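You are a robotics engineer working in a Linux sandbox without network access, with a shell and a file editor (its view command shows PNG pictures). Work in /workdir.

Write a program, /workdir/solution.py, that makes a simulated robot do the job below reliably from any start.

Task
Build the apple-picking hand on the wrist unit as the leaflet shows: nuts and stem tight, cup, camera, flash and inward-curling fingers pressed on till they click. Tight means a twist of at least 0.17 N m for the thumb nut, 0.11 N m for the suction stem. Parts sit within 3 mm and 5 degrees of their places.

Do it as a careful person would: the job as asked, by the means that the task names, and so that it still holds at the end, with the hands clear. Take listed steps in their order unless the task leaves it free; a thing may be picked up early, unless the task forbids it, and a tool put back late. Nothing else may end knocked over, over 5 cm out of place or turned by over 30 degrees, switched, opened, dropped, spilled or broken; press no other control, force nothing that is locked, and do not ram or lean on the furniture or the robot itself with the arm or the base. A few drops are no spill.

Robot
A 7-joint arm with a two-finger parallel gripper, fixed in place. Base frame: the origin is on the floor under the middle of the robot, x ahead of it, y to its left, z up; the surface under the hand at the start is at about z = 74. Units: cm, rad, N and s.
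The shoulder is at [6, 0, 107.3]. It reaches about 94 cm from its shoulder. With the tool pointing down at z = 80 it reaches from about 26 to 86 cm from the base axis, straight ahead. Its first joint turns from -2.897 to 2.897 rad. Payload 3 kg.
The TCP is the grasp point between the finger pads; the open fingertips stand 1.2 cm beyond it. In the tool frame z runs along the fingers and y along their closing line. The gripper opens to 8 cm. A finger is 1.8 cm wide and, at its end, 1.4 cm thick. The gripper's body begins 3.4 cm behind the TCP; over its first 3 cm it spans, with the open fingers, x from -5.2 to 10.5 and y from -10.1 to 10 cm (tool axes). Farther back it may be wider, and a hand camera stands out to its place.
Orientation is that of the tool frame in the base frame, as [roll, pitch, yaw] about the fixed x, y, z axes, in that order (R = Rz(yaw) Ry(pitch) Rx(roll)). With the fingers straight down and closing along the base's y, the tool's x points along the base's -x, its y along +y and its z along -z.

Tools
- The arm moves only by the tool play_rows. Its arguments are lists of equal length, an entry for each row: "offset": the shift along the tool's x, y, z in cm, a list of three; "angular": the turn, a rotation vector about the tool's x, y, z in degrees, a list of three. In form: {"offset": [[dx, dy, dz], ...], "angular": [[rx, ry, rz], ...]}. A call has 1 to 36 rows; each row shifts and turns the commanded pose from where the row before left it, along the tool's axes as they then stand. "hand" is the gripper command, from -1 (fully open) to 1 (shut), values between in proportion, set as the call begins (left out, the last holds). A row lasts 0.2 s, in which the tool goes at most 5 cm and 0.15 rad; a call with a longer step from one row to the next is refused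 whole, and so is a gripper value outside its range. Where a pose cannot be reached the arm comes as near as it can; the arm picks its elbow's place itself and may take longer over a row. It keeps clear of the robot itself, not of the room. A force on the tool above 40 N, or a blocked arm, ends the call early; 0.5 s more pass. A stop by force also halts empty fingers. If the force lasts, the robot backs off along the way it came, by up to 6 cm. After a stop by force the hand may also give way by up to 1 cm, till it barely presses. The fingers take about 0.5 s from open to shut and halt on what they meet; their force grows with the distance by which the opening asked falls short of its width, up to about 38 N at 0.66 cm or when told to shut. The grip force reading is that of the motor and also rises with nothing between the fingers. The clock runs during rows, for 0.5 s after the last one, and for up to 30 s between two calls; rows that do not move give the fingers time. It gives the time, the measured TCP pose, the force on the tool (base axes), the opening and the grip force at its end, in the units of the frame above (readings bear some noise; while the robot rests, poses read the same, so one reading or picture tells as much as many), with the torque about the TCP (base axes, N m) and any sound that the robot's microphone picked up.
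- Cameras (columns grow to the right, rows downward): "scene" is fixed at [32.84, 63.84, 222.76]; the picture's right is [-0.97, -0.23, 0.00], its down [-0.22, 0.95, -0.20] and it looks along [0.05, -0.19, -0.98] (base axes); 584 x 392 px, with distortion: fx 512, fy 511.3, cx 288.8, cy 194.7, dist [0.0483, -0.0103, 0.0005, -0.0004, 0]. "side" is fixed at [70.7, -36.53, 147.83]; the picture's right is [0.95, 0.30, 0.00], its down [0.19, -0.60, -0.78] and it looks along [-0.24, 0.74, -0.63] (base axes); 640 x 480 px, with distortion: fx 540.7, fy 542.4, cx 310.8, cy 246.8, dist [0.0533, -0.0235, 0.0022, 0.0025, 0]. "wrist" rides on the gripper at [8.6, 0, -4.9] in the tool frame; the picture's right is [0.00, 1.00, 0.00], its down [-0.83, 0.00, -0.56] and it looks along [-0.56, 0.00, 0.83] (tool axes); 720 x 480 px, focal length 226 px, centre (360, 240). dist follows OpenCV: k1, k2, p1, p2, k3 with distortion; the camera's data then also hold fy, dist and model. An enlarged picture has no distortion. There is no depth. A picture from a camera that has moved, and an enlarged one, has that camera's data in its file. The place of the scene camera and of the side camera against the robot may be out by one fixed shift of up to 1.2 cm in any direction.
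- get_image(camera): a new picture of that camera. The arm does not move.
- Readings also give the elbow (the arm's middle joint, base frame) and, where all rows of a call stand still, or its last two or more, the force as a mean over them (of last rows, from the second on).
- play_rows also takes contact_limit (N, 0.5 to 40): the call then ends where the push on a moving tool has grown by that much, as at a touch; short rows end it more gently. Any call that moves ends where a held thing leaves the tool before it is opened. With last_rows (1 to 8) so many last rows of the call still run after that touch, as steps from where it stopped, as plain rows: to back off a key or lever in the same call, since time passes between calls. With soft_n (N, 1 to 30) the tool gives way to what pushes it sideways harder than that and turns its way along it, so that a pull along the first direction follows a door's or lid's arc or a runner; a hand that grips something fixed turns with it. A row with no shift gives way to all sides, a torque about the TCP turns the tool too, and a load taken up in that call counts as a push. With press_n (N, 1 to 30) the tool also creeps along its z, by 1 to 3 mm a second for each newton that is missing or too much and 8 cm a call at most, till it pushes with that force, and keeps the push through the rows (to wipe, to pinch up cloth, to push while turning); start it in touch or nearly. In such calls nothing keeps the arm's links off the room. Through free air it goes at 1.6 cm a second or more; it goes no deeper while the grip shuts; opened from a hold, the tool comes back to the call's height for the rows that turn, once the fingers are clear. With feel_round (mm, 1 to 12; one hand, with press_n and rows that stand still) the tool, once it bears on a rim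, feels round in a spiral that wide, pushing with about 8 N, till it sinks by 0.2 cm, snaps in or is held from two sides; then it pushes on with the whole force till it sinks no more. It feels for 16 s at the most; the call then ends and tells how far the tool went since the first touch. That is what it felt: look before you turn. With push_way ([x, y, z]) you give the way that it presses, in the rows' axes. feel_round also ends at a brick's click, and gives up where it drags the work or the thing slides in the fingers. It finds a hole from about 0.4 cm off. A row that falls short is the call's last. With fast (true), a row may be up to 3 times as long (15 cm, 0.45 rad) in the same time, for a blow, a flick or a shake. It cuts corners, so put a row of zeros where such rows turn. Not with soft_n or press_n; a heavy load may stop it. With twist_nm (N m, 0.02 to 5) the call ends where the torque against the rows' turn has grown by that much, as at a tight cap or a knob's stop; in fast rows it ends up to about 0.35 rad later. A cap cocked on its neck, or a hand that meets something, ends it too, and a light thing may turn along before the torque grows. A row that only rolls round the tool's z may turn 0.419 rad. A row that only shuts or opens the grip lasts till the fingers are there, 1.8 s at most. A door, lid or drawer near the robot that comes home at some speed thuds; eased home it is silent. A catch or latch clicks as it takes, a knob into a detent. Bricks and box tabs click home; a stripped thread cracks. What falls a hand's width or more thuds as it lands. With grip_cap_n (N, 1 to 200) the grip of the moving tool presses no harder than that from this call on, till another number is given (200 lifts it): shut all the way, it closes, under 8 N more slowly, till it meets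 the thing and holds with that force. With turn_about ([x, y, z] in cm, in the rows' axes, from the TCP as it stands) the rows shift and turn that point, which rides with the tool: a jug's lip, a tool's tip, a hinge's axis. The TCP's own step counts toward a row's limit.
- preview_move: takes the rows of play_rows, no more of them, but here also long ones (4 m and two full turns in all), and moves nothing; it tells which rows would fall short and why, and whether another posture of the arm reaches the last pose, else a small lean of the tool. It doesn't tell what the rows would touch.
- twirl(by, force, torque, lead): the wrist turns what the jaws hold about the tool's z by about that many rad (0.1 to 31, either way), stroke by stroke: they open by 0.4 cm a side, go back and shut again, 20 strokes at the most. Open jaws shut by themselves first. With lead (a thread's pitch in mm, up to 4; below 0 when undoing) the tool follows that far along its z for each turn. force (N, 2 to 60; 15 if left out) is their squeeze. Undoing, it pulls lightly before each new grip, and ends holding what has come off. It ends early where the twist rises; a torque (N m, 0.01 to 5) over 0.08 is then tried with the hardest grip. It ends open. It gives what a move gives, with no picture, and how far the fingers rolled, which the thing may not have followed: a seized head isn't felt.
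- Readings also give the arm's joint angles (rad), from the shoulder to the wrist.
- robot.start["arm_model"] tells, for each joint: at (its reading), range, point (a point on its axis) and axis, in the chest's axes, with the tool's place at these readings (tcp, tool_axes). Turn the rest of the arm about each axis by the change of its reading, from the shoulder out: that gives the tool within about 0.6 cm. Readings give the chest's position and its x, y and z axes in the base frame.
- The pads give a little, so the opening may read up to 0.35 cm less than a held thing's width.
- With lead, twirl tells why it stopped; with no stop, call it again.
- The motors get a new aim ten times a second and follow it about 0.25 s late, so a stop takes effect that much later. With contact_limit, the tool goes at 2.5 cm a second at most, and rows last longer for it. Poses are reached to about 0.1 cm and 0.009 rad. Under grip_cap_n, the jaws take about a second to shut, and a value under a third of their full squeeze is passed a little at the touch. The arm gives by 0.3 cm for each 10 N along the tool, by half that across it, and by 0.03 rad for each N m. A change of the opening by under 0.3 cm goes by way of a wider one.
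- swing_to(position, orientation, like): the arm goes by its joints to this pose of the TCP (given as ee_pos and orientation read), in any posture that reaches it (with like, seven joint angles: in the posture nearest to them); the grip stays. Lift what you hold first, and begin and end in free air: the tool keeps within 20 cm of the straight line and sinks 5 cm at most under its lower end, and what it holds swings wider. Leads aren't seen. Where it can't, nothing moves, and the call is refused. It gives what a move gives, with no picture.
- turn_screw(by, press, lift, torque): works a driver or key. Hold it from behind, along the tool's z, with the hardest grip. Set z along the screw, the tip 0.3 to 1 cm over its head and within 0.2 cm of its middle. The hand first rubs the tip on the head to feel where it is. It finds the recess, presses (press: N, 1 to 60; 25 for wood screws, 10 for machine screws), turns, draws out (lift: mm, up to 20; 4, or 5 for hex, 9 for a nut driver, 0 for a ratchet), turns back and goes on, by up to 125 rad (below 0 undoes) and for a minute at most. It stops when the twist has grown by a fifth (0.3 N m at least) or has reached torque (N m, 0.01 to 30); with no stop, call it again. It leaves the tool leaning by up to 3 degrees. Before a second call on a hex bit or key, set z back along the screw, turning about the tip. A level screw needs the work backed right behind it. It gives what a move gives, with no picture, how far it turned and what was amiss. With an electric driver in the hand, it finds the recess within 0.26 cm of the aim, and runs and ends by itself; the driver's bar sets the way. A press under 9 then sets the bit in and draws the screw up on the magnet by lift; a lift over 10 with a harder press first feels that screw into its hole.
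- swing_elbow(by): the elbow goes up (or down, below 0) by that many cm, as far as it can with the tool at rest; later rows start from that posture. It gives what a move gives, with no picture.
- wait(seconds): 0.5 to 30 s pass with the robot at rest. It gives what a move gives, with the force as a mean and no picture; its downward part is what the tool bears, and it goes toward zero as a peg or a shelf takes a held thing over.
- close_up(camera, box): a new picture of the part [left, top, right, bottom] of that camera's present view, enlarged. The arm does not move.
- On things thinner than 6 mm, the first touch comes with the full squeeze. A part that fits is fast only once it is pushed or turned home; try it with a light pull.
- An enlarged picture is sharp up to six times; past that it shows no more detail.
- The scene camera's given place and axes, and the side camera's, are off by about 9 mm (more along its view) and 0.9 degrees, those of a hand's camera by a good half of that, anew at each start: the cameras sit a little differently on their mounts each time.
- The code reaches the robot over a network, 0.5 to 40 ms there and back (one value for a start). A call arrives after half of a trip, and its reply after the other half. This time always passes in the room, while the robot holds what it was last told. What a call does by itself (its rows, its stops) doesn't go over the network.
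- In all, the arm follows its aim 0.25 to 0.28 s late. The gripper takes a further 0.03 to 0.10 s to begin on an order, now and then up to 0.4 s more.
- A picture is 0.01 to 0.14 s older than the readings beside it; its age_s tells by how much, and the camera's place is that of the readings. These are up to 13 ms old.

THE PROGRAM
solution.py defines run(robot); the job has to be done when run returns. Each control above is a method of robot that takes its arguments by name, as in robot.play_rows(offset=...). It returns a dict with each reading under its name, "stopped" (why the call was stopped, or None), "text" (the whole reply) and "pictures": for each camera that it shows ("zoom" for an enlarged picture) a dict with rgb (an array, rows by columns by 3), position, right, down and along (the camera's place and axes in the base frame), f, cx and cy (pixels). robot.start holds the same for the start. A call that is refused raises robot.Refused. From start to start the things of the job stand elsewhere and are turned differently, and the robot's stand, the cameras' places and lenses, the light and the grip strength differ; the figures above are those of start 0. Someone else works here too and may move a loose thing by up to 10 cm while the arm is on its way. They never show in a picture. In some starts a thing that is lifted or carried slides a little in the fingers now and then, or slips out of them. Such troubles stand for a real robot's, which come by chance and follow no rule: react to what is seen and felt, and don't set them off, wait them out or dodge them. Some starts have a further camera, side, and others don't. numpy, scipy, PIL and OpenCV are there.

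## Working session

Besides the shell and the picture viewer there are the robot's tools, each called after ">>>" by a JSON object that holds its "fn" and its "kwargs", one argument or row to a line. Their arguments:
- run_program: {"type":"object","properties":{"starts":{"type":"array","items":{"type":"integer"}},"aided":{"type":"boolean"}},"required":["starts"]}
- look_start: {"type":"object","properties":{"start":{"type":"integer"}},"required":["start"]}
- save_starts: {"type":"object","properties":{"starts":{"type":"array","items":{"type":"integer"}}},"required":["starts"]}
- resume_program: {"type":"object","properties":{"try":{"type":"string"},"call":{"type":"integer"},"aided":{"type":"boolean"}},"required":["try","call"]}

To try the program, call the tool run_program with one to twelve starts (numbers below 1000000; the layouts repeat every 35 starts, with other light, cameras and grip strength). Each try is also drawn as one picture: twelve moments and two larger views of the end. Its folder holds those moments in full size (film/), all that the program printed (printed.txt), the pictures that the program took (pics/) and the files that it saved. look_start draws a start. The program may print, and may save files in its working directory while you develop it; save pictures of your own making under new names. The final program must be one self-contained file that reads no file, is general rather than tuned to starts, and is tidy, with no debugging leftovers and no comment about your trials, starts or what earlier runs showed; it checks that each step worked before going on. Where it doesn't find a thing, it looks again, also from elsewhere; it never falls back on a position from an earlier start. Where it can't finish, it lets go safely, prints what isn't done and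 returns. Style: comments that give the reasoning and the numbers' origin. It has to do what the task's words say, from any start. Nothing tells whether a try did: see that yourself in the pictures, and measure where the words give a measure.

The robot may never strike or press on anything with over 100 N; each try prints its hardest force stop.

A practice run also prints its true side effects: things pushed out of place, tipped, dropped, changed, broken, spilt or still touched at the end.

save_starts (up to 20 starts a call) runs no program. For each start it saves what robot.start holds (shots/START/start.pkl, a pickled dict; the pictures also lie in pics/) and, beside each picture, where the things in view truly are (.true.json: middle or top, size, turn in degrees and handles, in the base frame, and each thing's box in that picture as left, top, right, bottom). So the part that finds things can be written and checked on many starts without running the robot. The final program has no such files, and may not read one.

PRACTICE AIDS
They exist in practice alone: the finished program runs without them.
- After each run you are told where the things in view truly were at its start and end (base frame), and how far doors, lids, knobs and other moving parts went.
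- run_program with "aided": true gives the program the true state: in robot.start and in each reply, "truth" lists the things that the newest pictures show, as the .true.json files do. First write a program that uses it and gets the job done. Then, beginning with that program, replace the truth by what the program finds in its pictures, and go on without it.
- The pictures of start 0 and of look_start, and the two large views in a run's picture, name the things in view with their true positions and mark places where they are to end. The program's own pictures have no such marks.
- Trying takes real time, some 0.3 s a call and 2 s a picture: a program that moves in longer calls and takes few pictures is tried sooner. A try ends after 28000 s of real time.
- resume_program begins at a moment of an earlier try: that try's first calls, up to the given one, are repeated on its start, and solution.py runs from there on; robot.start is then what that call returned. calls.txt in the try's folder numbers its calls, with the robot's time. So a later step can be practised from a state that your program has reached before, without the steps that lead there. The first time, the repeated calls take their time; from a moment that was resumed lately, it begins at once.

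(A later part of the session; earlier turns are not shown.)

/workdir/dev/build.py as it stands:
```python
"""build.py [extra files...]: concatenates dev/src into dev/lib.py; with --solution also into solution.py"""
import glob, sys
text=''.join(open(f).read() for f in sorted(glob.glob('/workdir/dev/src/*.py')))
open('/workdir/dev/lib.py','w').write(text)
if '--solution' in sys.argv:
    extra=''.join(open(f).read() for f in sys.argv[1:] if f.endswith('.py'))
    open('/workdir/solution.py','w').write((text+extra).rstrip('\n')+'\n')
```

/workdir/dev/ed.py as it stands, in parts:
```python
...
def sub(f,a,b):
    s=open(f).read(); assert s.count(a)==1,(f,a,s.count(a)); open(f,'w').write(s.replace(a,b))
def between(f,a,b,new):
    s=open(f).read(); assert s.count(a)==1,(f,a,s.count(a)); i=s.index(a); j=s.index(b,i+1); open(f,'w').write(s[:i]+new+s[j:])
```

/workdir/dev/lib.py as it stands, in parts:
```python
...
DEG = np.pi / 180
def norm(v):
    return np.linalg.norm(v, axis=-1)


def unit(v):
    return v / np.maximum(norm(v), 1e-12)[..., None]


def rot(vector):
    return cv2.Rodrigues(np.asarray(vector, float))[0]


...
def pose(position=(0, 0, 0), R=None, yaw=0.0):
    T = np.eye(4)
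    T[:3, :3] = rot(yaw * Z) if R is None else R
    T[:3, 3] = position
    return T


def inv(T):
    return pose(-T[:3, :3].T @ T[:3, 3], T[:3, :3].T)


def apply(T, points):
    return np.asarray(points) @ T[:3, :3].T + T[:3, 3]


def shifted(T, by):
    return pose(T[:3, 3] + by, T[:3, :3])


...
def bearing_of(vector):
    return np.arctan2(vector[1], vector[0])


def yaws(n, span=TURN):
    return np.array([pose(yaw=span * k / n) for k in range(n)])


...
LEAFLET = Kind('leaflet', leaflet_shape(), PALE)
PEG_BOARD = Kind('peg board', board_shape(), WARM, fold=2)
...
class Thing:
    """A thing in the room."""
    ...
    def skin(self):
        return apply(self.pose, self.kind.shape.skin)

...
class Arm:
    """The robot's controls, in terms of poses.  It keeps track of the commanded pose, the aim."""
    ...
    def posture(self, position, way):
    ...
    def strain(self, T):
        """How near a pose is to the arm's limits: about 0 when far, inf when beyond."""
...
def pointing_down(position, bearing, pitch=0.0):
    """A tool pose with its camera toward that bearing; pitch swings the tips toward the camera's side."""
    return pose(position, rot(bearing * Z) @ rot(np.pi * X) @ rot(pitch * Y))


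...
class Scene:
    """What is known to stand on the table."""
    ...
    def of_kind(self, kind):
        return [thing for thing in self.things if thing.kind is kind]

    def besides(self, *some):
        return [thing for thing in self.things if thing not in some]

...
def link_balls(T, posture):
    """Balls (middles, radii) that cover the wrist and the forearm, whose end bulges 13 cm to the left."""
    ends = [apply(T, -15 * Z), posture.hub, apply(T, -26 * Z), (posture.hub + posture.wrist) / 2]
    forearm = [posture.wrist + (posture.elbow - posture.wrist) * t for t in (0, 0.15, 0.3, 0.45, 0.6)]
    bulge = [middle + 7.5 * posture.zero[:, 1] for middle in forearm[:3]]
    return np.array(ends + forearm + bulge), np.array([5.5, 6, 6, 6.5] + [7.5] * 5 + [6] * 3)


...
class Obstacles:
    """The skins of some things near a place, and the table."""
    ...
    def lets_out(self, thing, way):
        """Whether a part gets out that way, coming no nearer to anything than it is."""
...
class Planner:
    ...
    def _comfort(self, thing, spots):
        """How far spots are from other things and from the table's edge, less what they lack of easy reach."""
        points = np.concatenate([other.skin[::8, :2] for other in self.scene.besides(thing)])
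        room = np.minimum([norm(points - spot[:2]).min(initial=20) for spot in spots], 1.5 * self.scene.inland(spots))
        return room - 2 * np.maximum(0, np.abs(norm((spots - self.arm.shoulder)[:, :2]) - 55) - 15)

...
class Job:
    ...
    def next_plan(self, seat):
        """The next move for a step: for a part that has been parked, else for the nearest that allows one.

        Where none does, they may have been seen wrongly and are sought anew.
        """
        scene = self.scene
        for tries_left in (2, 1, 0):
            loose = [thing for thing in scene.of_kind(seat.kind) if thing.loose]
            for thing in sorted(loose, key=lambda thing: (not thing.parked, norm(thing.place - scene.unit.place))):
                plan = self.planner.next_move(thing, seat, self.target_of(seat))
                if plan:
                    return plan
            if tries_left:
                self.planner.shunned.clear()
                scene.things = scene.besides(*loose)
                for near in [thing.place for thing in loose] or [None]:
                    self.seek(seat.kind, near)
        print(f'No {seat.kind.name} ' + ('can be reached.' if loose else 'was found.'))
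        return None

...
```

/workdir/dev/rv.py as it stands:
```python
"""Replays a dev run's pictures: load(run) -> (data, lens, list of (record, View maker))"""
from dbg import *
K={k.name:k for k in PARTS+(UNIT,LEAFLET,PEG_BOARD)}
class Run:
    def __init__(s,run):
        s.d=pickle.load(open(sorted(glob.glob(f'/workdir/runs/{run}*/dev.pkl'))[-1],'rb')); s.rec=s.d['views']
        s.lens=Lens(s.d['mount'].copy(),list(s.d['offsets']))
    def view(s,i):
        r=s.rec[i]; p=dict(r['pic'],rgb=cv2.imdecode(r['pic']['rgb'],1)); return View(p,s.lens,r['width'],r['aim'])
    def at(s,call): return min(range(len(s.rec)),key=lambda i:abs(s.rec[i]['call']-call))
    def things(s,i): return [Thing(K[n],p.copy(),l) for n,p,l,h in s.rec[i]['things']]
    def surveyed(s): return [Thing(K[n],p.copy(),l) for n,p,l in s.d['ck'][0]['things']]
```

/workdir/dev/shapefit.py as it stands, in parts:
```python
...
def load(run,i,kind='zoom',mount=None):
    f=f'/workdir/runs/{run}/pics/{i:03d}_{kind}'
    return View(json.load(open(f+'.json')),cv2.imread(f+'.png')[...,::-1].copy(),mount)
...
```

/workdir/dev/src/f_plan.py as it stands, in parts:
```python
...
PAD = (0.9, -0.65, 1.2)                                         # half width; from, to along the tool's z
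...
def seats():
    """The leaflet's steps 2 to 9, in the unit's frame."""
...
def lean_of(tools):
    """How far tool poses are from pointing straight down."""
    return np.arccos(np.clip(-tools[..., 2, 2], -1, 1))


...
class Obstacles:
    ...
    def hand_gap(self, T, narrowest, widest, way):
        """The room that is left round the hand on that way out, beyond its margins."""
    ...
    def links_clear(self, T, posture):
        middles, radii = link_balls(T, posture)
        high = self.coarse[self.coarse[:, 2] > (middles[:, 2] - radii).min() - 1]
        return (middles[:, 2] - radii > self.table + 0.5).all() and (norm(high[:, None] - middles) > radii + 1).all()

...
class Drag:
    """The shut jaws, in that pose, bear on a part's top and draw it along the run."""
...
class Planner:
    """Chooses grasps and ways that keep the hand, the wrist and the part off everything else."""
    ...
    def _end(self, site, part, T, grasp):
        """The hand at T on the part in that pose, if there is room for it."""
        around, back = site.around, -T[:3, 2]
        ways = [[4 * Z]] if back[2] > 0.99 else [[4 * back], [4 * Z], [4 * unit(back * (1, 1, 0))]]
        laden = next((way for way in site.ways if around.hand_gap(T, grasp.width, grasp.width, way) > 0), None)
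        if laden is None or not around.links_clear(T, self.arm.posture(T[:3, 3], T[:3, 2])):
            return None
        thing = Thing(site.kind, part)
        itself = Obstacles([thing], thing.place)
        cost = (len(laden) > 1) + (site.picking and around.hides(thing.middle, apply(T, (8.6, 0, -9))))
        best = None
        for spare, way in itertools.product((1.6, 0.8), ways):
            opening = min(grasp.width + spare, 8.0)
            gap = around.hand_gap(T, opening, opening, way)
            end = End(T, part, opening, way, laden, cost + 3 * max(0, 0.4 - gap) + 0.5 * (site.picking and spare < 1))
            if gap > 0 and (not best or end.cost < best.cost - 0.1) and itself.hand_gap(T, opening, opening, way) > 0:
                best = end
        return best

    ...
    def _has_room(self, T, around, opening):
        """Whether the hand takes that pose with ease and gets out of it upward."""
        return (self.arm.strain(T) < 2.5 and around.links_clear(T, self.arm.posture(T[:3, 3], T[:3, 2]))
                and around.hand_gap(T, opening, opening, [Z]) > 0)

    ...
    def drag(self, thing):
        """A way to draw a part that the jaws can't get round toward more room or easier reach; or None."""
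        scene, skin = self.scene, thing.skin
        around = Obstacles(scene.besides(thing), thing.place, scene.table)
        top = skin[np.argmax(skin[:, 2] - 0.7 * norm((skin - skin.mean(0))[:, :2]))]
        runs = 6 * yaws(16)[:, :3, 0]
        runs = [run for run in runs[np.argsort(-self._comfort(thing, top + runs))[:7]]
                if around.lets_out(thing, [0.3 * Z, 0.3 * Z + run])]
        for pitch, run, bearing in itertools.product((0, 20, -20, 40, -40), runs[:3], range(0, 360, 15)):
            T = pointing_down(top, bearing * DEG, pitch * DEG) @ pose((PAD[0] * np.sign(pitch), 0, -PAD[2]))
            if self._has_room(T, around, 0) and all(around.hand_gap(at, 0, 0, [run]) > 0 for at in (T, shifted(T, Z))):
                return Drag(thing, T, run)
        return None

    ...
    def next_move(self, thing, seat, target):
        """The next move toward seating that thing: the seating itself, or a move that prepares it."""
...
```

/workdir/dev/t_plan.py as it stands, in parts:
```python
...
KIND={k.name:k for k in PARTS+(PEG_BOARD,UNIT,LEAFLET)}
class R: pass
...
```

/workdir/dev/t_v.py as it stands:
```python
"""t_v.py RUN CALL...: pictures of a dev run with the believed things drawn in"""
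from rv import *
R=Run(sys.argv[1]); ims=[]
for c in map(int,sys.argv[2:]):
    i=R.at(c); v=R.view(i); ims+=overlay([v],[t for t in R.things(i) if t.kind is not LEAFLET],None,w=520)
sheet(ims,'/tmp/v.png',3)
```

```bash
cd /workdir; export OMP_NUM_THREADS=1 OPENBLAS_NUM_THREADS=1; head -20 dev/t_plan.py; cat > dev/t_link.py <<'E'
import sys; sys.path.insert(0,'dev')
from t_plan import *
np.set_printoptions(precision=1, suppress=True, linewidth=200)
run=sys.argv[1]; calls=list(map(int,sys.argv[2:]))
d=pickle.load(open(f'runs/{run}/dev.pkl','rb')); ck=d['ck'][-1]; m=ck['model']
r=R(); r.start=dict(pickle.load(open('/workdir/shots/0/start.pkl','rb')),arm_model=m); arm=Arm(r)
print({k:(np.array(v).round(2).tolist()) for k,v in m.items() if k in('point','tcp')}, r.start['chest position'])
def fk(q):
    M=pose(); P=[]
    for a,p,at,qq in zip(m['axis'],m['point'],m['at'],q):
        p=np.array(p); P.append(apply(M,p)); M=M@pose(p,rot((qq-at)*np.array(a)))@pose(-p)
    return np.array(P+[apply(M,m['tcp'])])
for c,q,T in d['q']:
    if c in calls:
        v=[x for x in d['views'] if x['call']<=c][-1]
        th=[Thing(KIND[n],p,l) for n,p,l,h in v['things']]; Ui=inv(th[0].pose)
        P=fk(q); off=T[:3,3]-P[-1]; P+=off
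        arm.shoulder=P[0]
        po=arm.posture(T[:3,3],T[:3,2]); mid,rad=link_balls(T,po)
        print(c,'q',np.round(q,2).tolist(),'shoulder',P[0],'true wrist',apply(Ui,P[5]),'elbow',apply(Ui,P[3]),'| model',apply(Ui,po.wrist),apply(Ui,po.elbow))
        for t in th:
            g=norm(t.skin[:,None]-mid)-rad
            if g.min()<6: print('    ',t.kind.name,apply(Ui,t.place),'gap %.1f ball %d'%(g.min(),g.min(0).argmin()),apply(Ui,t.skin[g.min(1).argmin()]))
E
python3 dev/t_link.py 033_start59 715 716 719 720 723 724 726 727 736 737 739
```

```text
from dbg import *
U=pickle.load(open('dev/units.pkl','rb'))
KIND={k.name:k for k in PARTS+(PEG_BOARD,UNIT,LEAFLET)}
class R: pass
def scene_of(st):
    r=R(); r.start=pickle.load(open(f'/workdir/shots/{st}/start.pkl','rb')); arm=Arm(r)
    if os.path.exists(f'dev/scene{st}.pkl') and st!=0:
        sc=pickle.load(open(f'dev/scene{st}.pkl','rb')); S=Scene(Thing(UNIT,sc[0][1])); S.outline=sc[-1]
        S.things+=[Thing(KIND[n],T,KIND[n] in PARTS) for n,T in sc[1:-1]]; return S,arm
    S=Scene(Thing(UNIT,U[st] if st else pose((44.57,44.58,74),yaw=-45*DEG))); S.things.append(Thing(LEAFLET,S.unit.pose@pose((5,22.5,0))))
    S.outline=ConvexHull(apply(S.unit.pose,box(-55,55,-26,34,0,1))[:,:2]).equations
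    for t in truth(st):
        k=KIND.get(t['name'])
        if k is None: continue
        T=pose(yaw=(t['yaw']+(150 if k is COVER else 0))*DEG)
        if t['tilt']>20: T=T@k.rest(X if st==11 else -X)
        c=np.array(t['centre'])-apply(T,k.shape.middle if k is not COVER else np.zeros(3)); c[2]=t['foot_top_z'][0]
        S.things.append(Thing(k,shifted(T,c),k in PARTS))
    return S,arm
if __name__=='__main__':
{'point': [[6.0, 0.0, 0.0], [6.0, 0.0, 0.0], [-6.58, -6.78, 28.18], [-0.16, -3.18, 31.91], [33.67, 15.55, 25.07], [33.67, 15.55, 25.07], [41.38, 19.8, 14.37]], 'tcp': [41.38, 19.8, 4.37]} [0.01, 0.01, 107.3]
715 q [0.42, 0.92, 0.22, 1.52, -0.22, 0.37, -0.07] shoulder [  6.   -0.  107.4] true wrist [11.4  1.4 22.9] elbow [  8.1 -30.1  46.1] | model [ 9.3  1.8 23. ] [  4.1 -29.3  46.5]
     thumb nut [4.1 2.4 8. ] gap 5.7 ball 4 [ 5.3  2.2 10.4]
     suction cup [-0.1  0.  11.8] gap 3.4 ball 9 [ 0.6  1.7 14.8]
     suction stem [-0.   0.1  9.7] gap 5.7 ball 9 [ 0.2  0.4 12.8]
     curved finger [-3.8 -2.2  8.2] gap 2.5 ball 9 [-2.8 -1.  19. ]
     curved finger [0.  4.4 8.2] gap -1.0 ball 9 [ 0.9  3.9 19. ]
716 q [0.42, 0.92, 0.22, 1.51, -0.22, 0.37, -0.07] shoulder [  6.    0.1 107.3] true wrist [11.6  1.6 22.8] elbow [  8.2 -30.   45.9] | model [ 9.5  1.9 23. ] [  4.2 -29.2  46.3]
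     thumb nut [4.1 2.4 8. ] gap 5.7 ball 4 [ 5.3  2.8 10.5]
     suction cup [-0.1  0.  11.8] gap 3.5 ball 9 [ 0.6  1.7 14.8]
     suction stem [-0.   0.1  9.7] gap 5.8 ball 9 [ 0.2  0.4 12.8]
     curved finger [-3.8 -2.2  8.2] gap 2.6 ball 9 [-2.8 -1.  19. ]
     curved finger [0.  4.4 8.2] gap -1.1 ball 9 [ 0.9  3.9 19. ]
719 q [0.42, 0.91, 0.21, 1.56, -0.22, 0.33, -0.06] shoulder [  6.   -0.1 107.3] true wrist [11.5  0.6 22.1] elbow [  8.3 -30.2  46.3] | model [ 9.2  1.  22.3] [  4.2 -29.4  46.7]
     thumb nut [4.1 2.4 8. ] gap 5.1 ball 4 [ 5.3  2.2 10.4]
     suction cup [-0.1  0.  11.8] gap 2.6 ball 9 [ 0.6  1.7 14.8]
     suction stem [-0.   0.1  9.7] gap 4.9 ball 9 [ 0.2  0.4 12.8]
     curved finger [-3.8 -2.2  8.2] gap 1.7 ball 9 [-2.8 -1.  19. ]
     curved finger [0.  4.4 8.2] gap -1.7 ball 9 [ 0.9  3.6 19. ]
720 q [0.41, 0.95, 0.22, 1.49, -0.22, 0.37, -0.09] shoulder [  6.    0.  107.4] true wrist [12.3  1.6 22. ] elbow [  8.6 -29.8  45.3] | model [10.2  2.  22.1] [  4.6 -29.   45.6]
     thumb nut [4.1 2.4 8. ] gap 5.1 ball 4 [ 5.3  2.2 10.4]
     suction cup [-0.1  0.  11.8] gap 2.9 ball 9 [ 1.2  1.3 14.8]
     suction stem [-0.   0.1  9.7] gap 5.3 ball 9 [ 0.2  0.4 12.8]
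     curved finger [-3.8 -2.2  8.2] gap 2.8 ball 9 [-2.8 -1.  19. ]
     curved finger [0.  4.4 8.2] gap -1.5 ball 9 [ 0.9  3.9 19. ]
723 q [0.42, 0.92, 0.21, 1.56, -0.22, 0.33, -0.07] shoulder [  6.1  -0.  107.4] true wrist [11.6  0.5 21.9] elbow [  8.4 -30.1  46.3] | model [ 9.4  0.9 22.1] [  4.3 -29.3  46.6]
     thumb nut [4.1 2.4 8. ] gap 4.9 ball 4 [ 5.3  1.9 10.4]
     suction cup [-0.1  0.  11.8] gap 2.4 ball 9 [ 1.2  1.3 14.8]
     suction stem [-0.   0.1  9.7] gap 4.7 ball 9 [ 0.2  0.4 12.8]
     curved finger [-3.8 -2.2  8.2] gap 1.6 ball 9 [-2.8 -1.  19. ]
     curved finger [0.  4.4 8.2] gap -1.9 ball 9 [ 0.9  3.6 19. ]
724 q [0.4, 1.08, 0.23, 1.24, -0.2, 0.49, -0.15] shoulder [  6.    0.  107.2] true wrist [14.7  5.1 21.8] elbow [  9.3 -28.7  41. ] | model [13.1  5.5 22. ] [  5.8 -27.9  41.4]
     suction cup [-0.1  0.  11.8] gap 5.4 ball 9 [ 1.   1.5 14.7]
     curved finger [-3.8 -2.2  8.2] gap 4.9 ball 10 [-2.6 -1.3 19. ]
     curved finger [0.  4.4 8.2] gap 1.3 ball 9 [ 0.9  4.2 19. ]
726 q [0.42, 0.99, 0.2, 1.46, -0.22, 0.34, -0.08] shoulder [  6.   -0.  107.3] true wrist [12.7  1.7 20.2] elbow [  8.7 -29.4  43.9] | model [10.6  2.1 20.4] [  4.9 -28.5  44.2]
     wrist unit [0. 0. 0.] gap 5.2 ball 4 [4.4 2.3 9.3]
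     thumb nut [4.1 2.4 8. ] gap 3.8 ball 4 [ 5.3  2.2 10.4]
     suction cup [-0.1  0.  11.8] gap 1.5 ball 9 [ 1.2  1.3 14.8]
     suction stem [-0.   0.1  9.7] gap 3.9 ball 9 [ 0.2  0.4 12.8]
     knuckle block [ 3.2 -1.9  5.8] gap 5.6 ball 4 [ 4.5 -2.1  9.6]
     flash head [9.6 0.  4.6] gap 5.1 ball 4 [10.3  0.9  7.9]
     curved finger [-3.8 -2.2  8.2] gap 1.8 ball 10 [-2.1 -2.1 19. ]
     curved finger [0.  4.4 8.2] gap -2.6 ball 9 [ 0.9  4.2 19. ]
     knuckle block [0.  3.6 5.8] gap 6.0 ball 9 [0.5 4.3 9.6]
727 q [0.44, 0.92, 0.19, 1.56, -0.22, 0.31, -0.04] shoulder [  6.    0.1 107.4] true wrist [11.2  0.5 21.5] elbow [  7.8 -29.9  46.1] | model [ 9.1  0.9 21.6] [  4.1 -29.2  46.4]
     wrist unit [0. 0. 0.] gap 5.7 ball 4 [4.4 2.3 9.3]
     thumb nut [4.1 2.4 8. ] gap 4.4 ball 4 [ 5.3  1.9 10.4]
     suction cup [-0.1  0.  11.8] gap 1.8 ball 9 [ 0.6  1.7 14.8]
     suction stem [-0.   0.1  9.7] gap 4.1 ball 9 [ 0.2  0.4 12.8]
     knuckle block [ 3.2 -1.9  5.8] gap 5.7 ball 4 [ 4.5 -2.1  9.6]
     curved finger [-3.8 -2.2  8.2] gap 1.0 ball 9 [-2.8 -1.  19. ]
     curved finger [0.  4.4 8.2] gap -2.5 ball 9 [ 0.9  3.6 19. ]
736 q [0.37, 0.91, 0.23, 1.57, -0.23, 0.35, -0.1] shoulder [  6.1  -0.1 107.3] true wrist [13.4 -0.1 22.2] elbow [  9.6 -30.7  46.5] | model [11.1  0.4 22.4] [  5.1 -29.7  46.9]
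     thumb nut [4.1 2.4 8. ] gap 5.9 ball 4 [ 5.3  1.9 10.4]
     suction cup [-0.1  0.  11.8] gap 3.1 ball 9 [ 1.2  1.3 14.8]
     suction stem [-0.   0.1  9.7] gap 5.5 ball 9 [ 0.2  0.4 12.8]
     curved finger [-3.8 -2.2  8.2] gap 3.0 ball 9 [-2.8 -1.  19. ]
     curved finger [0.  4.4 8.2] gap -0.7 ball 9 [ 0.9  3.6 19. ]
737 q [0.39, 1.06, 0.24, 1.25, -0.21, 0.52, -0.15] shoulder [  5.9   0.1 107.3] true wrist [15.1  4.9 22.6] elbow [  9.5 -28.9  41.7] | model [13.4  5.3 22.8] [  6.  -28.   42.1]
     curved finger [-3.8 -2.2  8.2] gap 5.6 ball 10 [-2.5 -1.5 19. ]
     curved finger [0.  4.4 8.2] gap 2.0 ball 9 [ 0.9  4.2 19. ]
739 q [0.39, 0.97, 0.21, 1.54, -0.23, 0.31, -0.1] shoulder [  6.   -0.  107.3] true wrist [13.3 -0.2 19.1] elbow [  9.5 -29.9  44.5] | model [10.9  0.3 19.3] [  5.1 -28.9  44.9]
     wrist unit [0. 0. 0.] gap 4.5 ball 9 [ 0.2  0.2 10.8]
     thumb nut [4.1 2.4 8. ] gap 3.1 ball 4 [ 5.3  1.9 10.4]
     thumb nut [-4.2  2.4  8. ] gap 5.9 ball 9 [-3.   2.6 10.5]
     suction cup [-0.1  0.  11.8] gap 0.3 ball 9 [ 1.2  1.3 14.8]
     suction stem [-0.   0.1  9.7] gap 2.7 ball 9 [ 0.2  0.4 12.8]
     knuckle block [ 3.2 -1.9  5.8] gap 4.4 ball 4 [ 4.5 -2.1  9.6]
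     flash head [9.6 0.  4.6] gap 3.9 ball 4 [10.5 -0.   7.9]
     curved finger [-3.8 -2.2  8.2] gap 1.3 ball 10 [-2.1 -2.1 19. ]
     curved finger [0.  4.4 8.2] gap -2.7 ball 9 [ 0.9  3.6 19. ]
     knuckle block [0.  3.6 5.8] gap 5.2 ball 9 [0.5 4.1 9.6]
     three-armed cover [ 0.  -0.   7.5] gap 5.2 ball 9 [1.2 0.7 9.7]
```

```bash
cd /workdir; for r in 033_start24 033_start59; do echo $r; grep -E "next_plan.*finger|discover.*finger|TROUBLE|forget_moved \['" runs/$r/log.txt | sed -E 's/; [a-z ]+ \[[^;]*//g' | cut -c1-210 | tail -22; done; grep -m1 -o "finger \[[^;]*" runs/033_start24/log.txt
```

```text
033_start24
[29 31/101] discover least 0.58  board [21.19 12.22  0.  ] y-164.0 t0.0 0.71
[29 31/117] discover least 0.47 finger [18.37 14.89  1.38] y-150.0 t85.8 0.65 (16s)
[73 127/174] carry TROUBLE stopped while travelling: stopped in row 1: the held thing left the tool; the commanded pose is now the measured one
[73 127/174] transfer TROUBLE stopped while travelling: stopped in row 1: the held thing left the tool; the commanded pose is now the measured one
[92 172/212] carry TROUBLE stopped while travelling: stopped in row 14: the held thing left the tool; the commanded pose is now the measured one
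[92 172/212] transfer TROUBLE stopped while travelling: stopped in row 14: the held thing left the tool; the commanded pose is now the measured one
[181 304/308] carry TROUBLE the knuckle block has fallen
[181 304/308] transfer TROUBLE the knuckle block has fallen
[223 368/347] park TROUBLE a knuckle block had to be found again
[223 368/347] transfer TROUBLE a knuckle block had to be found again
[643 1026/950] next_plan == curved finger from [ 11.1  -10.31   0.  ] y-147.3 t0.0 grasp [0.2 0.  9.4] lean 0/0 cost 0.0+0.5+0.1 open 3.4 laden 1 to [-0.03  4.47  8.2 ] y90.0 t0.0 (0s)
[669 1060/992] next_plan == DRAG curved finger from [18.35 15.08  1.38] y-149.5 t85.8 tool [16.39 20.64  4.85] y-75.0 t20.0 run [-5.54 -2.3   0.  ] (17s)
[682 1106/1012] discover least 0.58 finger [18.32 15.27  1.29] y65.6 t68.3 0.84 (4s)
[682 1106/1023] next_plan == ROUGH curved finger from [18.32 15.27  1.29] y65.6 t68.3 grasp [-1.09 -0.48  1.53] lean 0/0 cost 10.5+0.6+0.5 open 4.4 laden 1 to [ 34.16 -16.21   1.25] y20.6 t68.3 (11s)
[709 1166/1060] next_plan == PARK curved finger from [ 33.37 -16.96   0.99] y69.3 t85.9 grasp [-0.32  0.    9.7 ] lean 26/60 cost 0.2+2.3+4.0 open 3.4 laden 1 to [ 35.36 -11.33   0.  ] y135.0 t0.0 (0s)
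[732 1199/1085] next_plan == curved finger from [ 35.37 -11.41   0.  ] y135.5 t0.0 grasp [0.2 0.  9.4] lean 0/0 cost 0.0+0.1+0.2 open 3.4 laden 1 to [-4.01 -2.29  8.2 ] y-150.0 t0.0 (0s)
[758 1230/1107] next_plan == curved finger from [26.3  8.5  0. ] y-43.5 t0.0 grasp [0.2 0.  9.4] lean 0/0 cost 0.0+0.1+0.1 open 3.4 laden 1 to [ 4.02 -2.3   8.2 ] y-30.0 t0.0 (0s)
033_start59
[29 31/100] discover least 0.58  board [21.19 12.23  0.  ] y-164.0 t0.0 0.72
[29 31/117] discover least 0.47 finger [18.29 15.1   1.34] y-146.1 t84.3 0.64 (16s)
[72 128/172] carry TROUBLE stopped while rising: stopped in row 4: the held thing left the tool; the commanded pose is now the measured one
[72 128/172] transfer TROUBLE stopped while rising: stopped in row 4: the held thing left the tool; the commanded pose is now the measured one
[253 402/372] carry TROUBLE stopped while travelling: stopped in row 9: the held thing left the tool; the commanded pose is now the measured one
[253 402/372] transfer TROUBLE stopped while travelling: stopped in row 9: the held thing left the tool; the commanded pose is now the measured one
[652 1045/967] next_plan == curved finger from [ 11.11 -10.3    0.  ] y-147.2 t0.0 grasp [0.2 0.  9.4] lean 0/0 cost 0.0+0.5+0.1 open 3.4 laden 1 to [0.02 4.39 8.2 ] y90.0 t0.0 (0s)
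[680 1080/1010] next_plan == curved finger from [26.28  8.51  0.  ] y-43.3 t0.0 grasp [0.2 0.  9.4] lean 0/0 cost 0.0+0.1+0.2 open 3.4 laden 1 to [-3.92 -2.17  8.2 ] y-150.0 t0.0 (18s)
[713 1148/1068] discover least 0.47 finger [18.2  14.98  1.26] y-143.0 t85.6 0.57 (4s)
[713 1148/1077] next_plan == DRAG curved finger from [18.2  14.98  1.26] y-143.0 t85.6 tool [16.24 20.58  4.6 ] y-90.0 t20.0 run [-6.  0.  0.] (25s)
[716 1173/1095] next_plan == DRAG curved finger from [18.2  14.98  1.26] y-143.0 t85.6 tool [16.24 20.58  4.6 ] y-90.0 t20.0 run [-6.  0.  0.] (9s)
[720 1189/1112] next_plan == DRAG curved finger from [18.2  14.98  1.26] y-143.0 t85.6 tool [16.24 20.58  4.6 ] y-90.0 t20.0 run [-6.  0.  0.] (9s)
[734 1226/1142] discover least 0.47 finger [18.42 15.07  1.36] y-146.6 t84.8 0.67 (3s)
[734 1226/1149] next_plan == DRAG curved finger from [18.42 15.07  1.36] y-146.6 t84.8 tool [16.5  20.58  4.92] y-90.0 t20.0 run [-5.54 -2.3   0.  ] (7s)
[747 1271/1170] discover least 0.58 finger [18.5  15.38  1.26] y64.8 t69.9 0.87 (4s)
[747 1271/1176] next_plan == ROUGH curved finger from [18.5  15.38  1.26] y64.8 t69.9 grasp [ 0.16 -0.34  4.75] lean 38/38 cost 3.4+4.5+2.7 open 3.0 laden 1 to [ 26.03 -10.09   1.26] y-55.2 t69.9 (6s)
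[777 1339/1222] discover least 0.58 finger [ 26.03 -11.66   0.99] y3.4 t85.9 0.76 (3s)
[777 1339/1222] park TROUBLE a curved finger had to be found again
[777 1339/1222] transfer TROUBLE a curved finger had to be found again
[777 1339/1222] next_plan == PARK curved finger from [ 26.03 -11.66   0.99] y3.4 t85.9 grasp [-0.32  0.    9.7 ] lean 26/60 cost 0.2+2.3+4.0 open 3.4 laden 1 to [ 29.71 -11.31   0.  ] y150.0 t0.0 (0s)
[799 1378/1247] next_plan == curved finger from [ 29.82 -11.32   0.  ] y149.3 t0.0 grasp [0.2 0.  9.4] lean 0/0 cost 0.0+0.3+0.1 open 3.4 laden 1 to [ 3.93 -2.27  8.2 ] y-30.0 t0.0 (0s)
finger [ 11.1  -10.31   0.  ] y-147.3 t0.0 0.77
finger [26.3  8.5  0. ] y-43.5 t0.0 0.77 (31s)
```

```bash
cd /workdir/dev; export OMP_NUM_THREADS=1 OPENBLAS_NUM_THREADS=1; cp -r src ../bak/src_1745; cat > e2.py <<'E'
from ed import *
between(P, "        for pitch, run, bearing in itertools.product((0, 20, -20, 40, -40), runs[:3]", "        return None\n\n    def _hinders", '''        pitches = (0, 20, -20, 40, -40)
        for share, pitch, run, bearing in itertools.product((1, 0.5), pitches, runs[:3], range(0, 360, 15)):
            T = pointing_down(top, bearing * DEG, pitch * DEG) @ pose((PAD[0] * np.sign(pitch), 0, -PAD[2]))
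            last = shifted(T, share * run - 2 * Z)                      # a part that leans sinks on the way
            if (around.links_clear(last, self.arm.posture(last[:3, 3], last[:3, 2])) and self._has_room(T, around, 0)
                    and all(around.hand_gap(at, 0, 0, [share * run]) > 0 for at in (T, shifted(T, Z)))):
                return Drag(thing, T, share * run)
''')
sub(G, '''        """The next move for a step: for a part that has been parked, else for the nearest that allows one.

        Where none does, they may have been seen wrongly and are sought anew.
        """
        scene = self.scene
''', '''        """The next move for a step, with the first part that allows one.

        One that has been parked goes first; then one that lies, since what is built would later be in the
        arm's way; then the nearest.  Where none does, they may have been seen wrongly and are sought anew.
        """
        scene = self.scene
''')
sub(G, "key=lambda thing: (not thing.parked, norm(thing.place - scene.unit.place))):", "key=lambda t: (not t.parked, t.upright, norm(t.place - scene.unit.place))):")
E
cat ed.py; python3 e2.py; cd ..; grep -n -A22 "def drag(self, thing)" dev/src/f_plan.py; python3 dev/build.py
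cat > dev/t_dr.py <<'E'
import sys,time; sys.path.insert(0,'dev')
from t_plan import *
np.set_printoptions(precision=1, suppress=True, linewidth=200)
for run,k in (('033_start24',12),('033_start59',12),('033_start59',14)):
    d=pickle.load(open(f'runs/{run}/dev.pkl','rb')); ck=d['ck'][k]
    r=R(); r.start=dict(pickle.load(open('/workdir/shots/0/start.pkl','rb')),arm_model=ck['model']); arm=Arm(r)
    T=[Thing(KIND[n],p,l) for n,p,l in ck['things']]; S=Scene(T[0]); S.things=T; S.outline=ck['outline']; P=Planner(S,arm); arm.aim=ck['aim']
    seat=seats()[k]; th=[t for t in S.of_kind(seat.kind) if t.loose and not t.upright][0]; t0=time.time()
    p=P.next_move(th,seat,S.unit.pose@seat.pose); Ui=inv(S.unit.pose)
    print(run,k,type(p).__name__, p and ((Ui@p.pose)[:3,3], np.degrees(lean_of(p.pose)), np.degrees(bearing_of((Ui@p.pose)[:3,0])), Ui[:3,:3]@p.run), time.time()-t0)
E
python3 dev/t_dr.py
```

```text
A,B,C,D,E,P,G=['/workdir/dev/src/'+n+'.py' for n in 'a_geometry b_shapes c_vision d_arm e_scene f_plan g_job'.split()]
def sub(f,a,b):
    s=open(f).read(); assert s.count(a)==1,(f,a,s.count(a)); open(f,'w').write(s.replace(a,b))
def between(f,a,b,new):
    s=open(f).read(); assert s.count(a)==1,(f,a,s.count(a)); i=s.index(a); j=s.index(b,i+1); open(f,'w').write(s[:i]+new+s[j:])
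394:    def drag(self, thing):
395-        """A way to draw a part that the jaws can't get round toward more room or easier reach; or None."""
396-        scene, skin = self.scene, thing.skin
397-        around = Obstacles(scene.besides(thing), thing.place, scene.table)
398-        top = skin[np.argmax(skin[:, 2] - 0.7 * norm((skin - skin.mean(0))[:, :2]))]
399-        runs = 6 * yaws(16)[:, :3, 0]
400-        runs = [run for run in runs[np.argsort(-self._comfort(thing, top + runs))[:7]]
401-                if around.lets_out(thing, [0.3 * Z, 0.3 * Z + run])]
402-        pitches = (0, 20, -20, 40, -40)
403-        for share, pitch, run, bearing in itertools.product((1, 0.5), pitches, runs[:3], range(0, 360, 15)):
404-            T = pointing_down(top, bearing * DEG, pitch * DEG) @ pose((PAD[0] * np.sign(pitch), 0, -PAD[2]))
405-            last = shifted(T, share * run - 2 * Z)                      # a part that leans sinks on the way
406-            if (around.links_clear(last, self.arm.posture(last[:3, 3], last[:3, 2])) and self._has_room(T, around, 0)
407-                    and all(around.hand_gap(at, 0, 0, [share * run]) > 0 for at in (T, shifted(T, Z)))):
408-                return Drag(thing, T, share * run)
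409-        return None
410-
411-    def _hinders(self, other, plan):
412-        """Whether the hand or the part would meet that other thing in a transfer."""
413-        for end in (plan.pick, plan.put):
414-            alone, T = Obstacles([other], end.pose[:3, 3]), end.pose
415-            if not (alone.links_clear(T, self.arm.posture(T[:3, 3], T[:3, 2]))
416-                    and alone.hand_gap(T, end.opening, end.opening, end.way_open) > 0
033_start24 12 Drag (array([16.4, 20.6,  4.9]), np.float64(19.999999999999993), np.float64(-75.01163945344733), array([-2.3, -5.5,  0. ])) 18.203627347946167
033_start59 12 NoneType None 18.070512771606445
033_start59 14 NoneType None 8.93781065940857
```

```bash
cd /workdir; export OMP_NUM_THREADS=1 OPENBLAS_NUM_THREADS=1; cat > dev/t_dr2.py <<'E'
import sys,time; sys.path.insert(0,'dev')
from t_plan import *
from collections import Counter
np.set_printoptions(precision=1, suppress=True, linewidth=200)
for run,k in (('033_start24',12),('033_start59',12),('033_start59',14)):
    d=pickle.load(open(f'runs/{run}/dev.pkl','rb')); ck=d['ck'][k]
    r=R(); r.start=dict(pickle.load(open('/workdir/shots/0/start.pkl','rb')),arm_model=ck['model']); arm=Arm(r)
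    T=[Thing(KIND[n],p,l) for n,p,l in ck['things']]; S=Scene(T[0]); S.things=T; S.outline=ck['outline']; P=Planner(S,arm); arm.aim=ck['aim']
    seat=seats()[k]; thing=[t for t in S.of_kind(seat.kind) if t.loose and not t.upright][0]; Ui=inv(S.unit.pose)
    skin=thing.skin; around = Obstacles(S.besides(thing), thing.place, S.table)
    top = skin[np.argmax(skin[:, 2] - 0.7 * norm((skin - skin.mean(0))[:, :2]))]
    runs = 6 * yaws(16)[:, :3, 0]; runs=runs[np.argsort(-P._comfort(thing, top + runs))[:7]]
    print(run,k,'top',apply(Ui,top),'ends',apply(Ui@thing.pose,[(0,0,0),(0,0,10.5)]).tolist(),[(Ui[:3,:3]@r_, around.lets_out(thing, [0.3 * Z, 0.3 * Z + r_])) for r_ in runs])
    for pitch in (0,10,20,30,40,-10,-20,-30,-40):
        c=Counter()
        for bearing in range(0,360,15):
            T = pointing_down(top, bearing * DEG, pitch * DEG) @ pose((PAD[0] * np.sign(pitch), 0, -PAD[2]))
            c['strain' if arm.strain(T)>=2.5 else 'links' if not around.links_clear(T, arm.posture(T[:3, 3], T[:3, 2])) else 'hand' if around.hand_gap(T,0,0,[Z])<=0 else 'ok']+=1
        print('  ',pitch,dict(c))
print([(t.kind.name,apply(Ui,t.place)) for t in S.things if t.kind in (PEG_BOARD,LEAFLET)])
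E
python3 dev/t_dr2.py; cd dev; python3 t_v.py 033_start59 709 711 713 747
```

```text
033_start24 12 top [16.5 20.2  3.4] ends [[18.34916452595069, 15.08074632480195, 1.3794900190921453], [14.452800515804723, 24.800263555388824, 2.153655572939744]] [(array([-2.3, -5.5,  0. ]), True), (array([-4.2, -4.2,  0. ]), True), (array([-0., -6.,  0.]), False), (array([ 2.3, -5.5,  0. ]), False), (array([-5.5, -2.3,  0. ]), False), (array([ 4.2, -4.2,  0. ]), False), (array([-6.,  0.,  0.]), False)]
   0 {'strain': 24}
   10 {'hand': 6, 'strain': 18}
   20 {'hand': 8, 'strain': 16}
   30 {'links': 3, 'strain': 16, 'ok': 2, 'hand': 3}
   40 {'links': 3, 'hand': 2, 'strain': 16, 'ok': 3}
   -10 {'strain': 15, 'hand': 6, 'ok': 3}
   -20 {'strain': 14, 'hand': 6, 'ok': 4}
   -30 {'strain': 14, 'hand': 3, 'links': 3, 'ok': 4}
   -40 {'strain': 15, 'links': 3, 'hand': 3, 'ok': 3}
033_start59 12 top [16.4 20.1  3.5] ends [[18.376619611835544, 15.101615815832524, 1.3425352137225275], [14.124703002631255, 24.645375214333413, 2.385541298028249]] [(array([-2.3, -5.5,  0. ]), False), (array([-4.2, -4.2,  0. ]), False), (array([ 0., -6.,  0.]), False), (array([-5.5, -2.3,  0. ]), False), (array([ 2.3, -5.5,  0. ]), False), (array([ 4.2, -4.2,  0. ]), False), (array([-6., -0.,  0.]), False)]
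   0 {'strain': 24}
   10 {'hand': 6, 'strain': 18}
   20 {'hand': 8, 'strain': 16}
   30 {'hand': 5, 'links': 1, 'ok': 3, 'strain': 15}
   40 {'links': 3, 'ok': 4, 'strain': 16, 'hand': 1}
   -10 {'strain': 15, 'hand': 6, 'ok': 3}
   -20 {'strain': 14, 'hand': 6, 'ok': 4}
   -30 {'strain': 13, 'hand': 5, 'links': 1, 'ok': 5}
   -40 {'strain': 15, 'links': 3, 'ok': 5, 'hand': 1}
033_start59 14 top [16.4 20.1  3.5] ends [[18.376619611835544, 15.101615815832524, 1.3425352137225275], [14.124703002631255, 24.645375214333413, 2.385541298028249]] [(array([-2.3, -5.5,  0. ]), False), (array([-4.2, -4.2,  0. ]), False), (array([ 0., -6.,  0.]), False), (array([-5.5, -2.3,  0. ]), False), (array([ 2.3, -5.5,  0. ]), False), (array([ 4.2, -4.2,  0. ]), False), (array([-6., -0.,  0.]), False)]
   0 {'strain': 24}
   10 {'hand': 6, 'strain': 18}
   20 {'links': 5, 'hand': 3, 'strain': 16}
   30 {'links': 6, 'strain': 15, 'ok': 2, 'hand': 1}
   40 {'links': 3, 'ok': 4, 'strain': 16, 'hand': 1}
   -10 {'strain': 15, 'hand': 6, 'ok': 3}
   -20 {'strain': 14, 'links': 5, 'ok': 3, 'hand': 2}
   -30 {'strain': 13, 'links': 7, 'ok': 3, 'hand': 1}
   -40 {'strain': 15, 'links': 4, 'ok': 4, 'hand': 1}
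[('leaflet', array([-1.4, 21.3,  0. ])), ('peg board', array([21.2, 12.2,  0. ]))]
```

View /tmp/v.png

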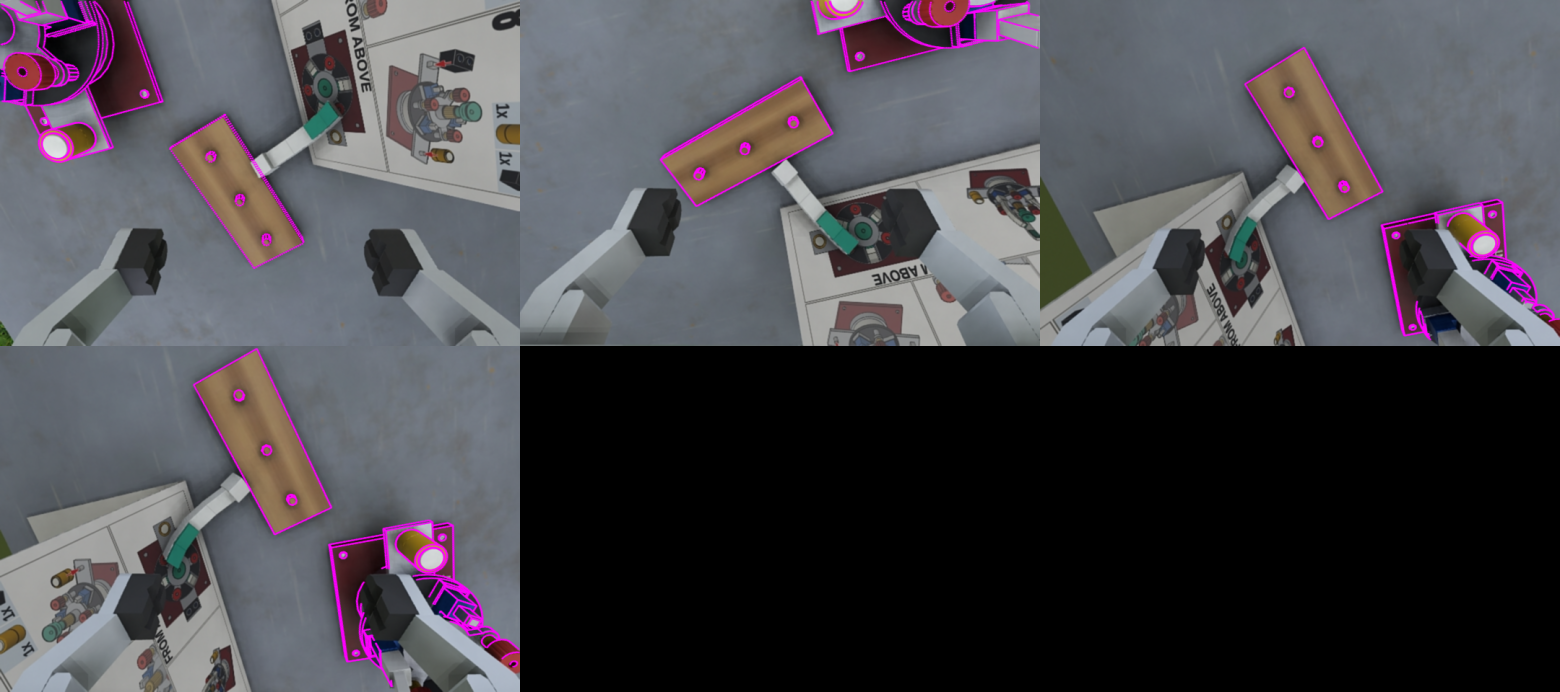

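```bash
cd /workdir; cat dev/src/e_scene.py | sed -n 1,330p
```

```text
# ---------------------------------------------------------------- the scene

# A thing in plain view has a likeness of 0.6 to 0.85; a wrong model on it stays under 0.55.
SURE, LIKELY, GONE = 0.58, 0.47, 0.36


def best_matches(kind, turns, spots, views, slack, how_many, apart_by=6):
    """The best few matches that lie some slacks apart from each other, as things."""
    scores, poses = matches(kind, turns, spots, views, slack)
    chosen, top = [], scores.max(initial=0)
    while len(chosen) < how_many and len(spots) and scores.max() > max(0.2, top / 2):
        k = np.argmax(scores)
        chosen.append(Thing(kind, poses[k]))
        scores[norm(spots - spots[k]) < apart_by * slack] = 0
    return chosen


def find_unit(view, near, height):
    """The unit is a dark disc over a red plate; its edges tell it from the leaflet's pictures."""
    view.forget()
    spots = grid(np.r_[near[:2], height], 90, 1.0)
    for colour, ring, share in ((DARK, lathe((4, DISC_TOP), n=12), 0.25), (RED, lathe((8, PLATE[2])), 0.04)):
        v, u, shown = view.sample(spots, ring)
        spots = spots[((view.classes[v, u] == colour) & shown).mean(1) > share]
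    found = best_matches(UNIT, yaws(36), spots, [view], 0.5, 2)
    found += [Thing(UNIT, thing.pose @ pose(yaw=np.pi)) for thing in found]     # it is nearly two-sided
    for thing in found:
        fit(thing, [view], reaches=(1, 0.5, 0.3))
    scores = [likeness(thing, [view])[0] for thing in found]
    return found[np.argmax(scores)] if found and max(scores) > 0.33 else None


class Scene:
    """What is known to stand on the table."""

    def __init__(self, wrist_unit):
        self.unit = wrist_unit
        self.things = [wrist_unit]
        self.outline = None

    @property
    def table(self):
        return self.unit.place[2]

    def at(self, x, y, z=0.0):
        """A point given in the unit's frame."""
        return apply(self.unit.pose, (x, y, z))

    def of_kind(self, kind):
        return [thing for thing in self.things if thing.kind is kind]

    def besides(self, *some):
        return [thing for thing in self.things if thing not in some]

    def missing(self):
        return [kind for kind in (PEG_BOARD,) + PARTS if len(self.of_kind(kind)) < kind.count]

    def grounded(self, spots):
        """The spots at the height of what they lie on: the table, the unit's plate or the peg board."""
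        spots = np.c_[spots[:, :2], np.full(len(spots), self.table)]
        for thing, size in [(self.unit, PLATE)] + [(board, BOARD) for board in self.of_kind(PEG_BOARD)]:
            spots[(np.abs(apply(inv(thing.pose), spots)[:, :2]) < size[:2]).all(1), 2] = self.table + size[2]
        return spots

    def inland(self, points):
        """How far inside the table's edge the points are."""
        return -(points[:, :2] @ self.outline[:, :2].T + self.outline[:, 2]).max(1)

    def _prepare(self, views):
        for view in views:
            view.forget()
            for thing in self.things:
                view.learn(thing.kind.shape, thing.pose)

    def calibrate(self, views):
        """Finds the unit's true place and the camera's true mount; tells whether most views then agree.

        Each view alone puts the unit somewhere else, by up to twice the mount's error.  The shift
        of the mount that explains this is the start for a fit of all edges in all views.
        """
        whole, lens, rows = self.unit, views[0].lens, []
        for view in views:
            view.forget()
            turn = pose(R=whole.pose[:3, :3])
            for seeming in best_matches(UNIT, [turn], grid(whole.place, 4, 0.3), [view], 0.3, 1):
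                fit(seeming, [view], reaches=(0.5, 0.3))
                ray = seeming.middle - view.eye
                rate = (np.outer(ray / ray[2], Z) - np.eye(3)) @ view.pose[:3, :3]
                trust = likeness(seeming, [view])[0] ** 2
                rows += [trust * np.c_[np.eye(2), rate[:2], (seeming.place - whole.place)[:2]]]
        rows = np.concatenate(rows + [0.02 * np.eye(5, 6)])
        x = np.linalg.lstsq(rows[:, :5], rows[:, 5], rcond=None)[0]
        whole.pose, lens.mount = shifted(whole.pose, np.r_[x[:2], 0]), lens.mount @ pose(x[2:])
        for view in views:
            view.refresh()
        fit(whole, views, (), RAISED, (0.8, 0.6, 0.5, 0.3, 0.2, 0.12, 0.08, 0.08), calibrate=True)
        return np.median([likeness(whole, [view])[0] for view in views]) > LIKELY

    def trace_table(self, views):
        """The table is the grey round the unit; a cell that any view shows as grass is not on it."""
        self._prepare(views)
        span = np.arange(-75, 76)[:, None]
        rows, columns = self.unit.place + span * X, span * Y
        cells = rows[:, None] + columns
        grey, grass = np.zeros((2, 151, 151), int)
        for view in views:
            v, u, shown = view.sample(rows, columns)
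            grey += shown & (view.classes[v, u] == PALE)
            grass += shown & (view.classes[v, u] == GRASS)
        on = ((grey > 0) & (grass == 0)) | (norm(cells - self.unit.place) < 14)
        labels = cv2.connectedComponents(cv2.morphologyEx(on.astype(np.uint8), cv2.MORPH_OPEN, np.ones((5, 5))))[1]
        self.outline = ConvexHull(cells[labels == labels[75, 75]][:, :2]).equations

    def find_leaflet(self, views):
        """It faces the robot.  It is sought close behind the unit first, then all over the table.

        Its printed grid looks like a leaflet farther off, but only from one side.
        """
        self._prepare(views)
        found = []
        for radius, swing in ((18, 24), (55, 45)):
            turns = [pose(R=self.unit.pose[:3, :3]) @ pose(yaw=a * DEG) for a in range(-swing, swing + 1, 3)]
            for thing in best_matches(LEAFLET, turns, grid(self.at(0, 20), radius, 1.0), views, 0.8, 4, apart_by=3):
                fit(thing, views, self.things, reaches=(2, 1, 0.5, 0.3))
                found.append((self._belief(thing, views, 0.5), thing))
            found.sort(key=lambda entry: -entry[0])
            if found and found[0][0] > GONE:
                break
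        self.things += [thing for _, thing in found[:1]]

    def _belief(self, thing, views, caution):
        """A thing's likeness, the less the fewer sights there are of it."""
        score, sights = likeness(thing, views, self.things)
        return score * sights / (sights + caution)

    def _promising(self, spots, views, colour):
        """The spots round which most views show that colour, and edges that no known thing explains."""
        ring = np.r_[lathe((0.5, 1.0), n=4), lathe((1.1, 1.2), n=10)]
        raised = spots[:, 2:] > self.table + 0.5        # there a known thing is always the background
        votes, voters = np.zeros((2, len(spots)))
        for view in views:
            v, u, shown = view.sample(spots, ring)
            known = cv2.dilate(np.isfinite(view.depth).astype(np.uint8), np.ones((3, 3)))[v // CELL, u // CELL]
            telling = shown & (raised | (known == 0))
            edges = ((view.ridges(0.25).max(0)[v, u] > 150) & telling).sum(1) >= 3
            coloured = ((view.classes[v, u] == colour) & shown).sum(1) >= (2 if colour == PALE else 5)
            votes += edges & coloured
            voters += telling.mean(1) > 0.5
        return spots[votes > 0.55 * np.maximum(voters, 1)]

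    def _intrudes(self, thing):
        """Whether it reaches into the table or into a known thing, or is a second sighting of one."""
        skin = thing.skin
        gaps = [other.distance(skin) for other in self.things
                if norm(other.middle - thing.middle) < other.kind.shape.radius + thing.kind.shape.radius]
        return skin[:, 2].min() < self.table - 0.4 or any(gap.min() < -0.25 or np.median(gap) < 0.15 for gap in gaps)

    def _candidates(self, kind, spots, views):
        """Poses of that kind on these spots, standing or fallen, each with its likeness."""
        found, wanted = [], kind.count - len(self.of_kind(kind))
        for down in (-Z,) + kind.lies:
            if down[2] > -1 and sum(score > SURE + 0.05 and thing.upright for score, thing in found) >= wanted:
                break
            rest, standing = kind.rest(down), down[2] == -1
            rest = shifted(rest, -apply(rest, Z if standing else kind.shape.centre) * (1, 1, 0))
            arm = norm(apply(rest, kind.shape.corners)[:, :2]).max()
            slack = 0.25 if arm < 4.5 else 0.5  # large things are sought in coarser steps
            if kind.fold == 0 and abs(down[2]) == 1:
                turns, ways = [rest], SLIDE
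            else:
                span = TURN / kind.fold if standing else TURN
                turns, ways = [T @ rest for T in yaws(int(span * max(arm, 3) / (3 * slack)), span)], LEVEL
            some = spots[thinned(spots, 1.4 * slack)]
            for thing in best_matches(kind, turns, some, views, slack, wanted + 2):
                thing.loose = kind in PARTS
                seeing = [view for view in views if view.frames(thing.middle)]
                fit(thing, seeing, self.things, ways, (2.5 * slack, 1.5 * slack, 0.25))
                guesses = [(thing, 0 if standing else 0.03)]
                if not standing and len(seeing) > 1:    # it may lean on something; one view can't tell
                    guesses.append((Thing(kind, thing.pose, thing.loose), 0.08))
                    fit(guesses[1][0], seeing, self.things, FREE, (0.9, 0.6, 0.3, 0.2))
                for guess, doubt in guesses:            # an odd pose must fit clearly better to be believed
                    found.append((self._belief(guess, seeing, 0.1) - doubt, guess))
        return found

    def discover(self, views, middle, radius, least=SURE):
        """Seeks the missing things in that disc; returns those that it has added to the scene."""
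        spots = self.grounded(grid(middle, radius, 0.35))
        spots = spots[self.inland(spots) > 1]
        self._prepare(views)
        added = []
        # The board may carry others, and grey things show best once the coloured ones are explained.
        for kinds in ((PEG_BOARD,), PARTS[:-2], (COVER,), (FINGER,)):
            kinds = [kind for kind in kinds if kind in self.missing()]
            spots = self.grounded(spots)
            promising = {colour: self._promising(spots, views, colour) for colour in {k.colour for k in kinds}}
            found = [c for kind in kinds for c in self._candidates(kind, promising[kind.colour], views)]
            for score, thing in sorted(found, key=lambda c: -c[0]):
                if score > least and thing.kind in self.missing() and not self._intrudes(thing):
                    self.things.append(thing)
                    added.append(thing)
                    for view in views:
                        view.learn(thing.kind.shape, thing.pose)
        return added

    def rummage(self, kind, views, middle, radius):
        """Seeks a thing that has come to rest on others, at any height and in any attitude; tells if it is found."""
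        shape = kind.shape
        slack = 0.35 if shape.radius < 4 else 0.7
        self._prepare(views)
        spots = np.concatenate([grid(np.r_[middle[:2], self.table + z], radius, 1.6 * slack)
                                for z in np.arange(0.8, 15, 1.6 * slack)])
        spots = self._promising(spots - Z, views, kind.colour) + Z
        room = np.min([thing.distance(spots) for thing in self.things], axis=0, initial=np.inf)
        spots = spots[(room > 0.2) & (room < shape.radius)]
        span, girth = TURN / max(kind.fold, 1), norm((shape.corners - shape.middle)[:, :2]).max()
        spins = yaws(int(span * girth / (2.5 * slack)) + 2 if kind.fold else 1, span)
        turns = [shifted(T, -apply(T, shape.middle)) for T in attitudes(2.5 * slack / shape.radius, spins)]
        found = best_matches(kind, turns, spots, views, slack, 10, apart_by=2)
        for thing in found:
            thing.loose = True
            fit(thing, views, self.things, FREE, (1.2, 0.9, 0.6, 0.4, 0.25, 0.15))
        scores = [0 if self._intrudes(thing) else self._belief(thing, views, 0.2) for thing in found]
        if max(scores, default=0) < LIKELY:
            return False
        self.things.append(found[np.argmax(scores)])
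        return True
```

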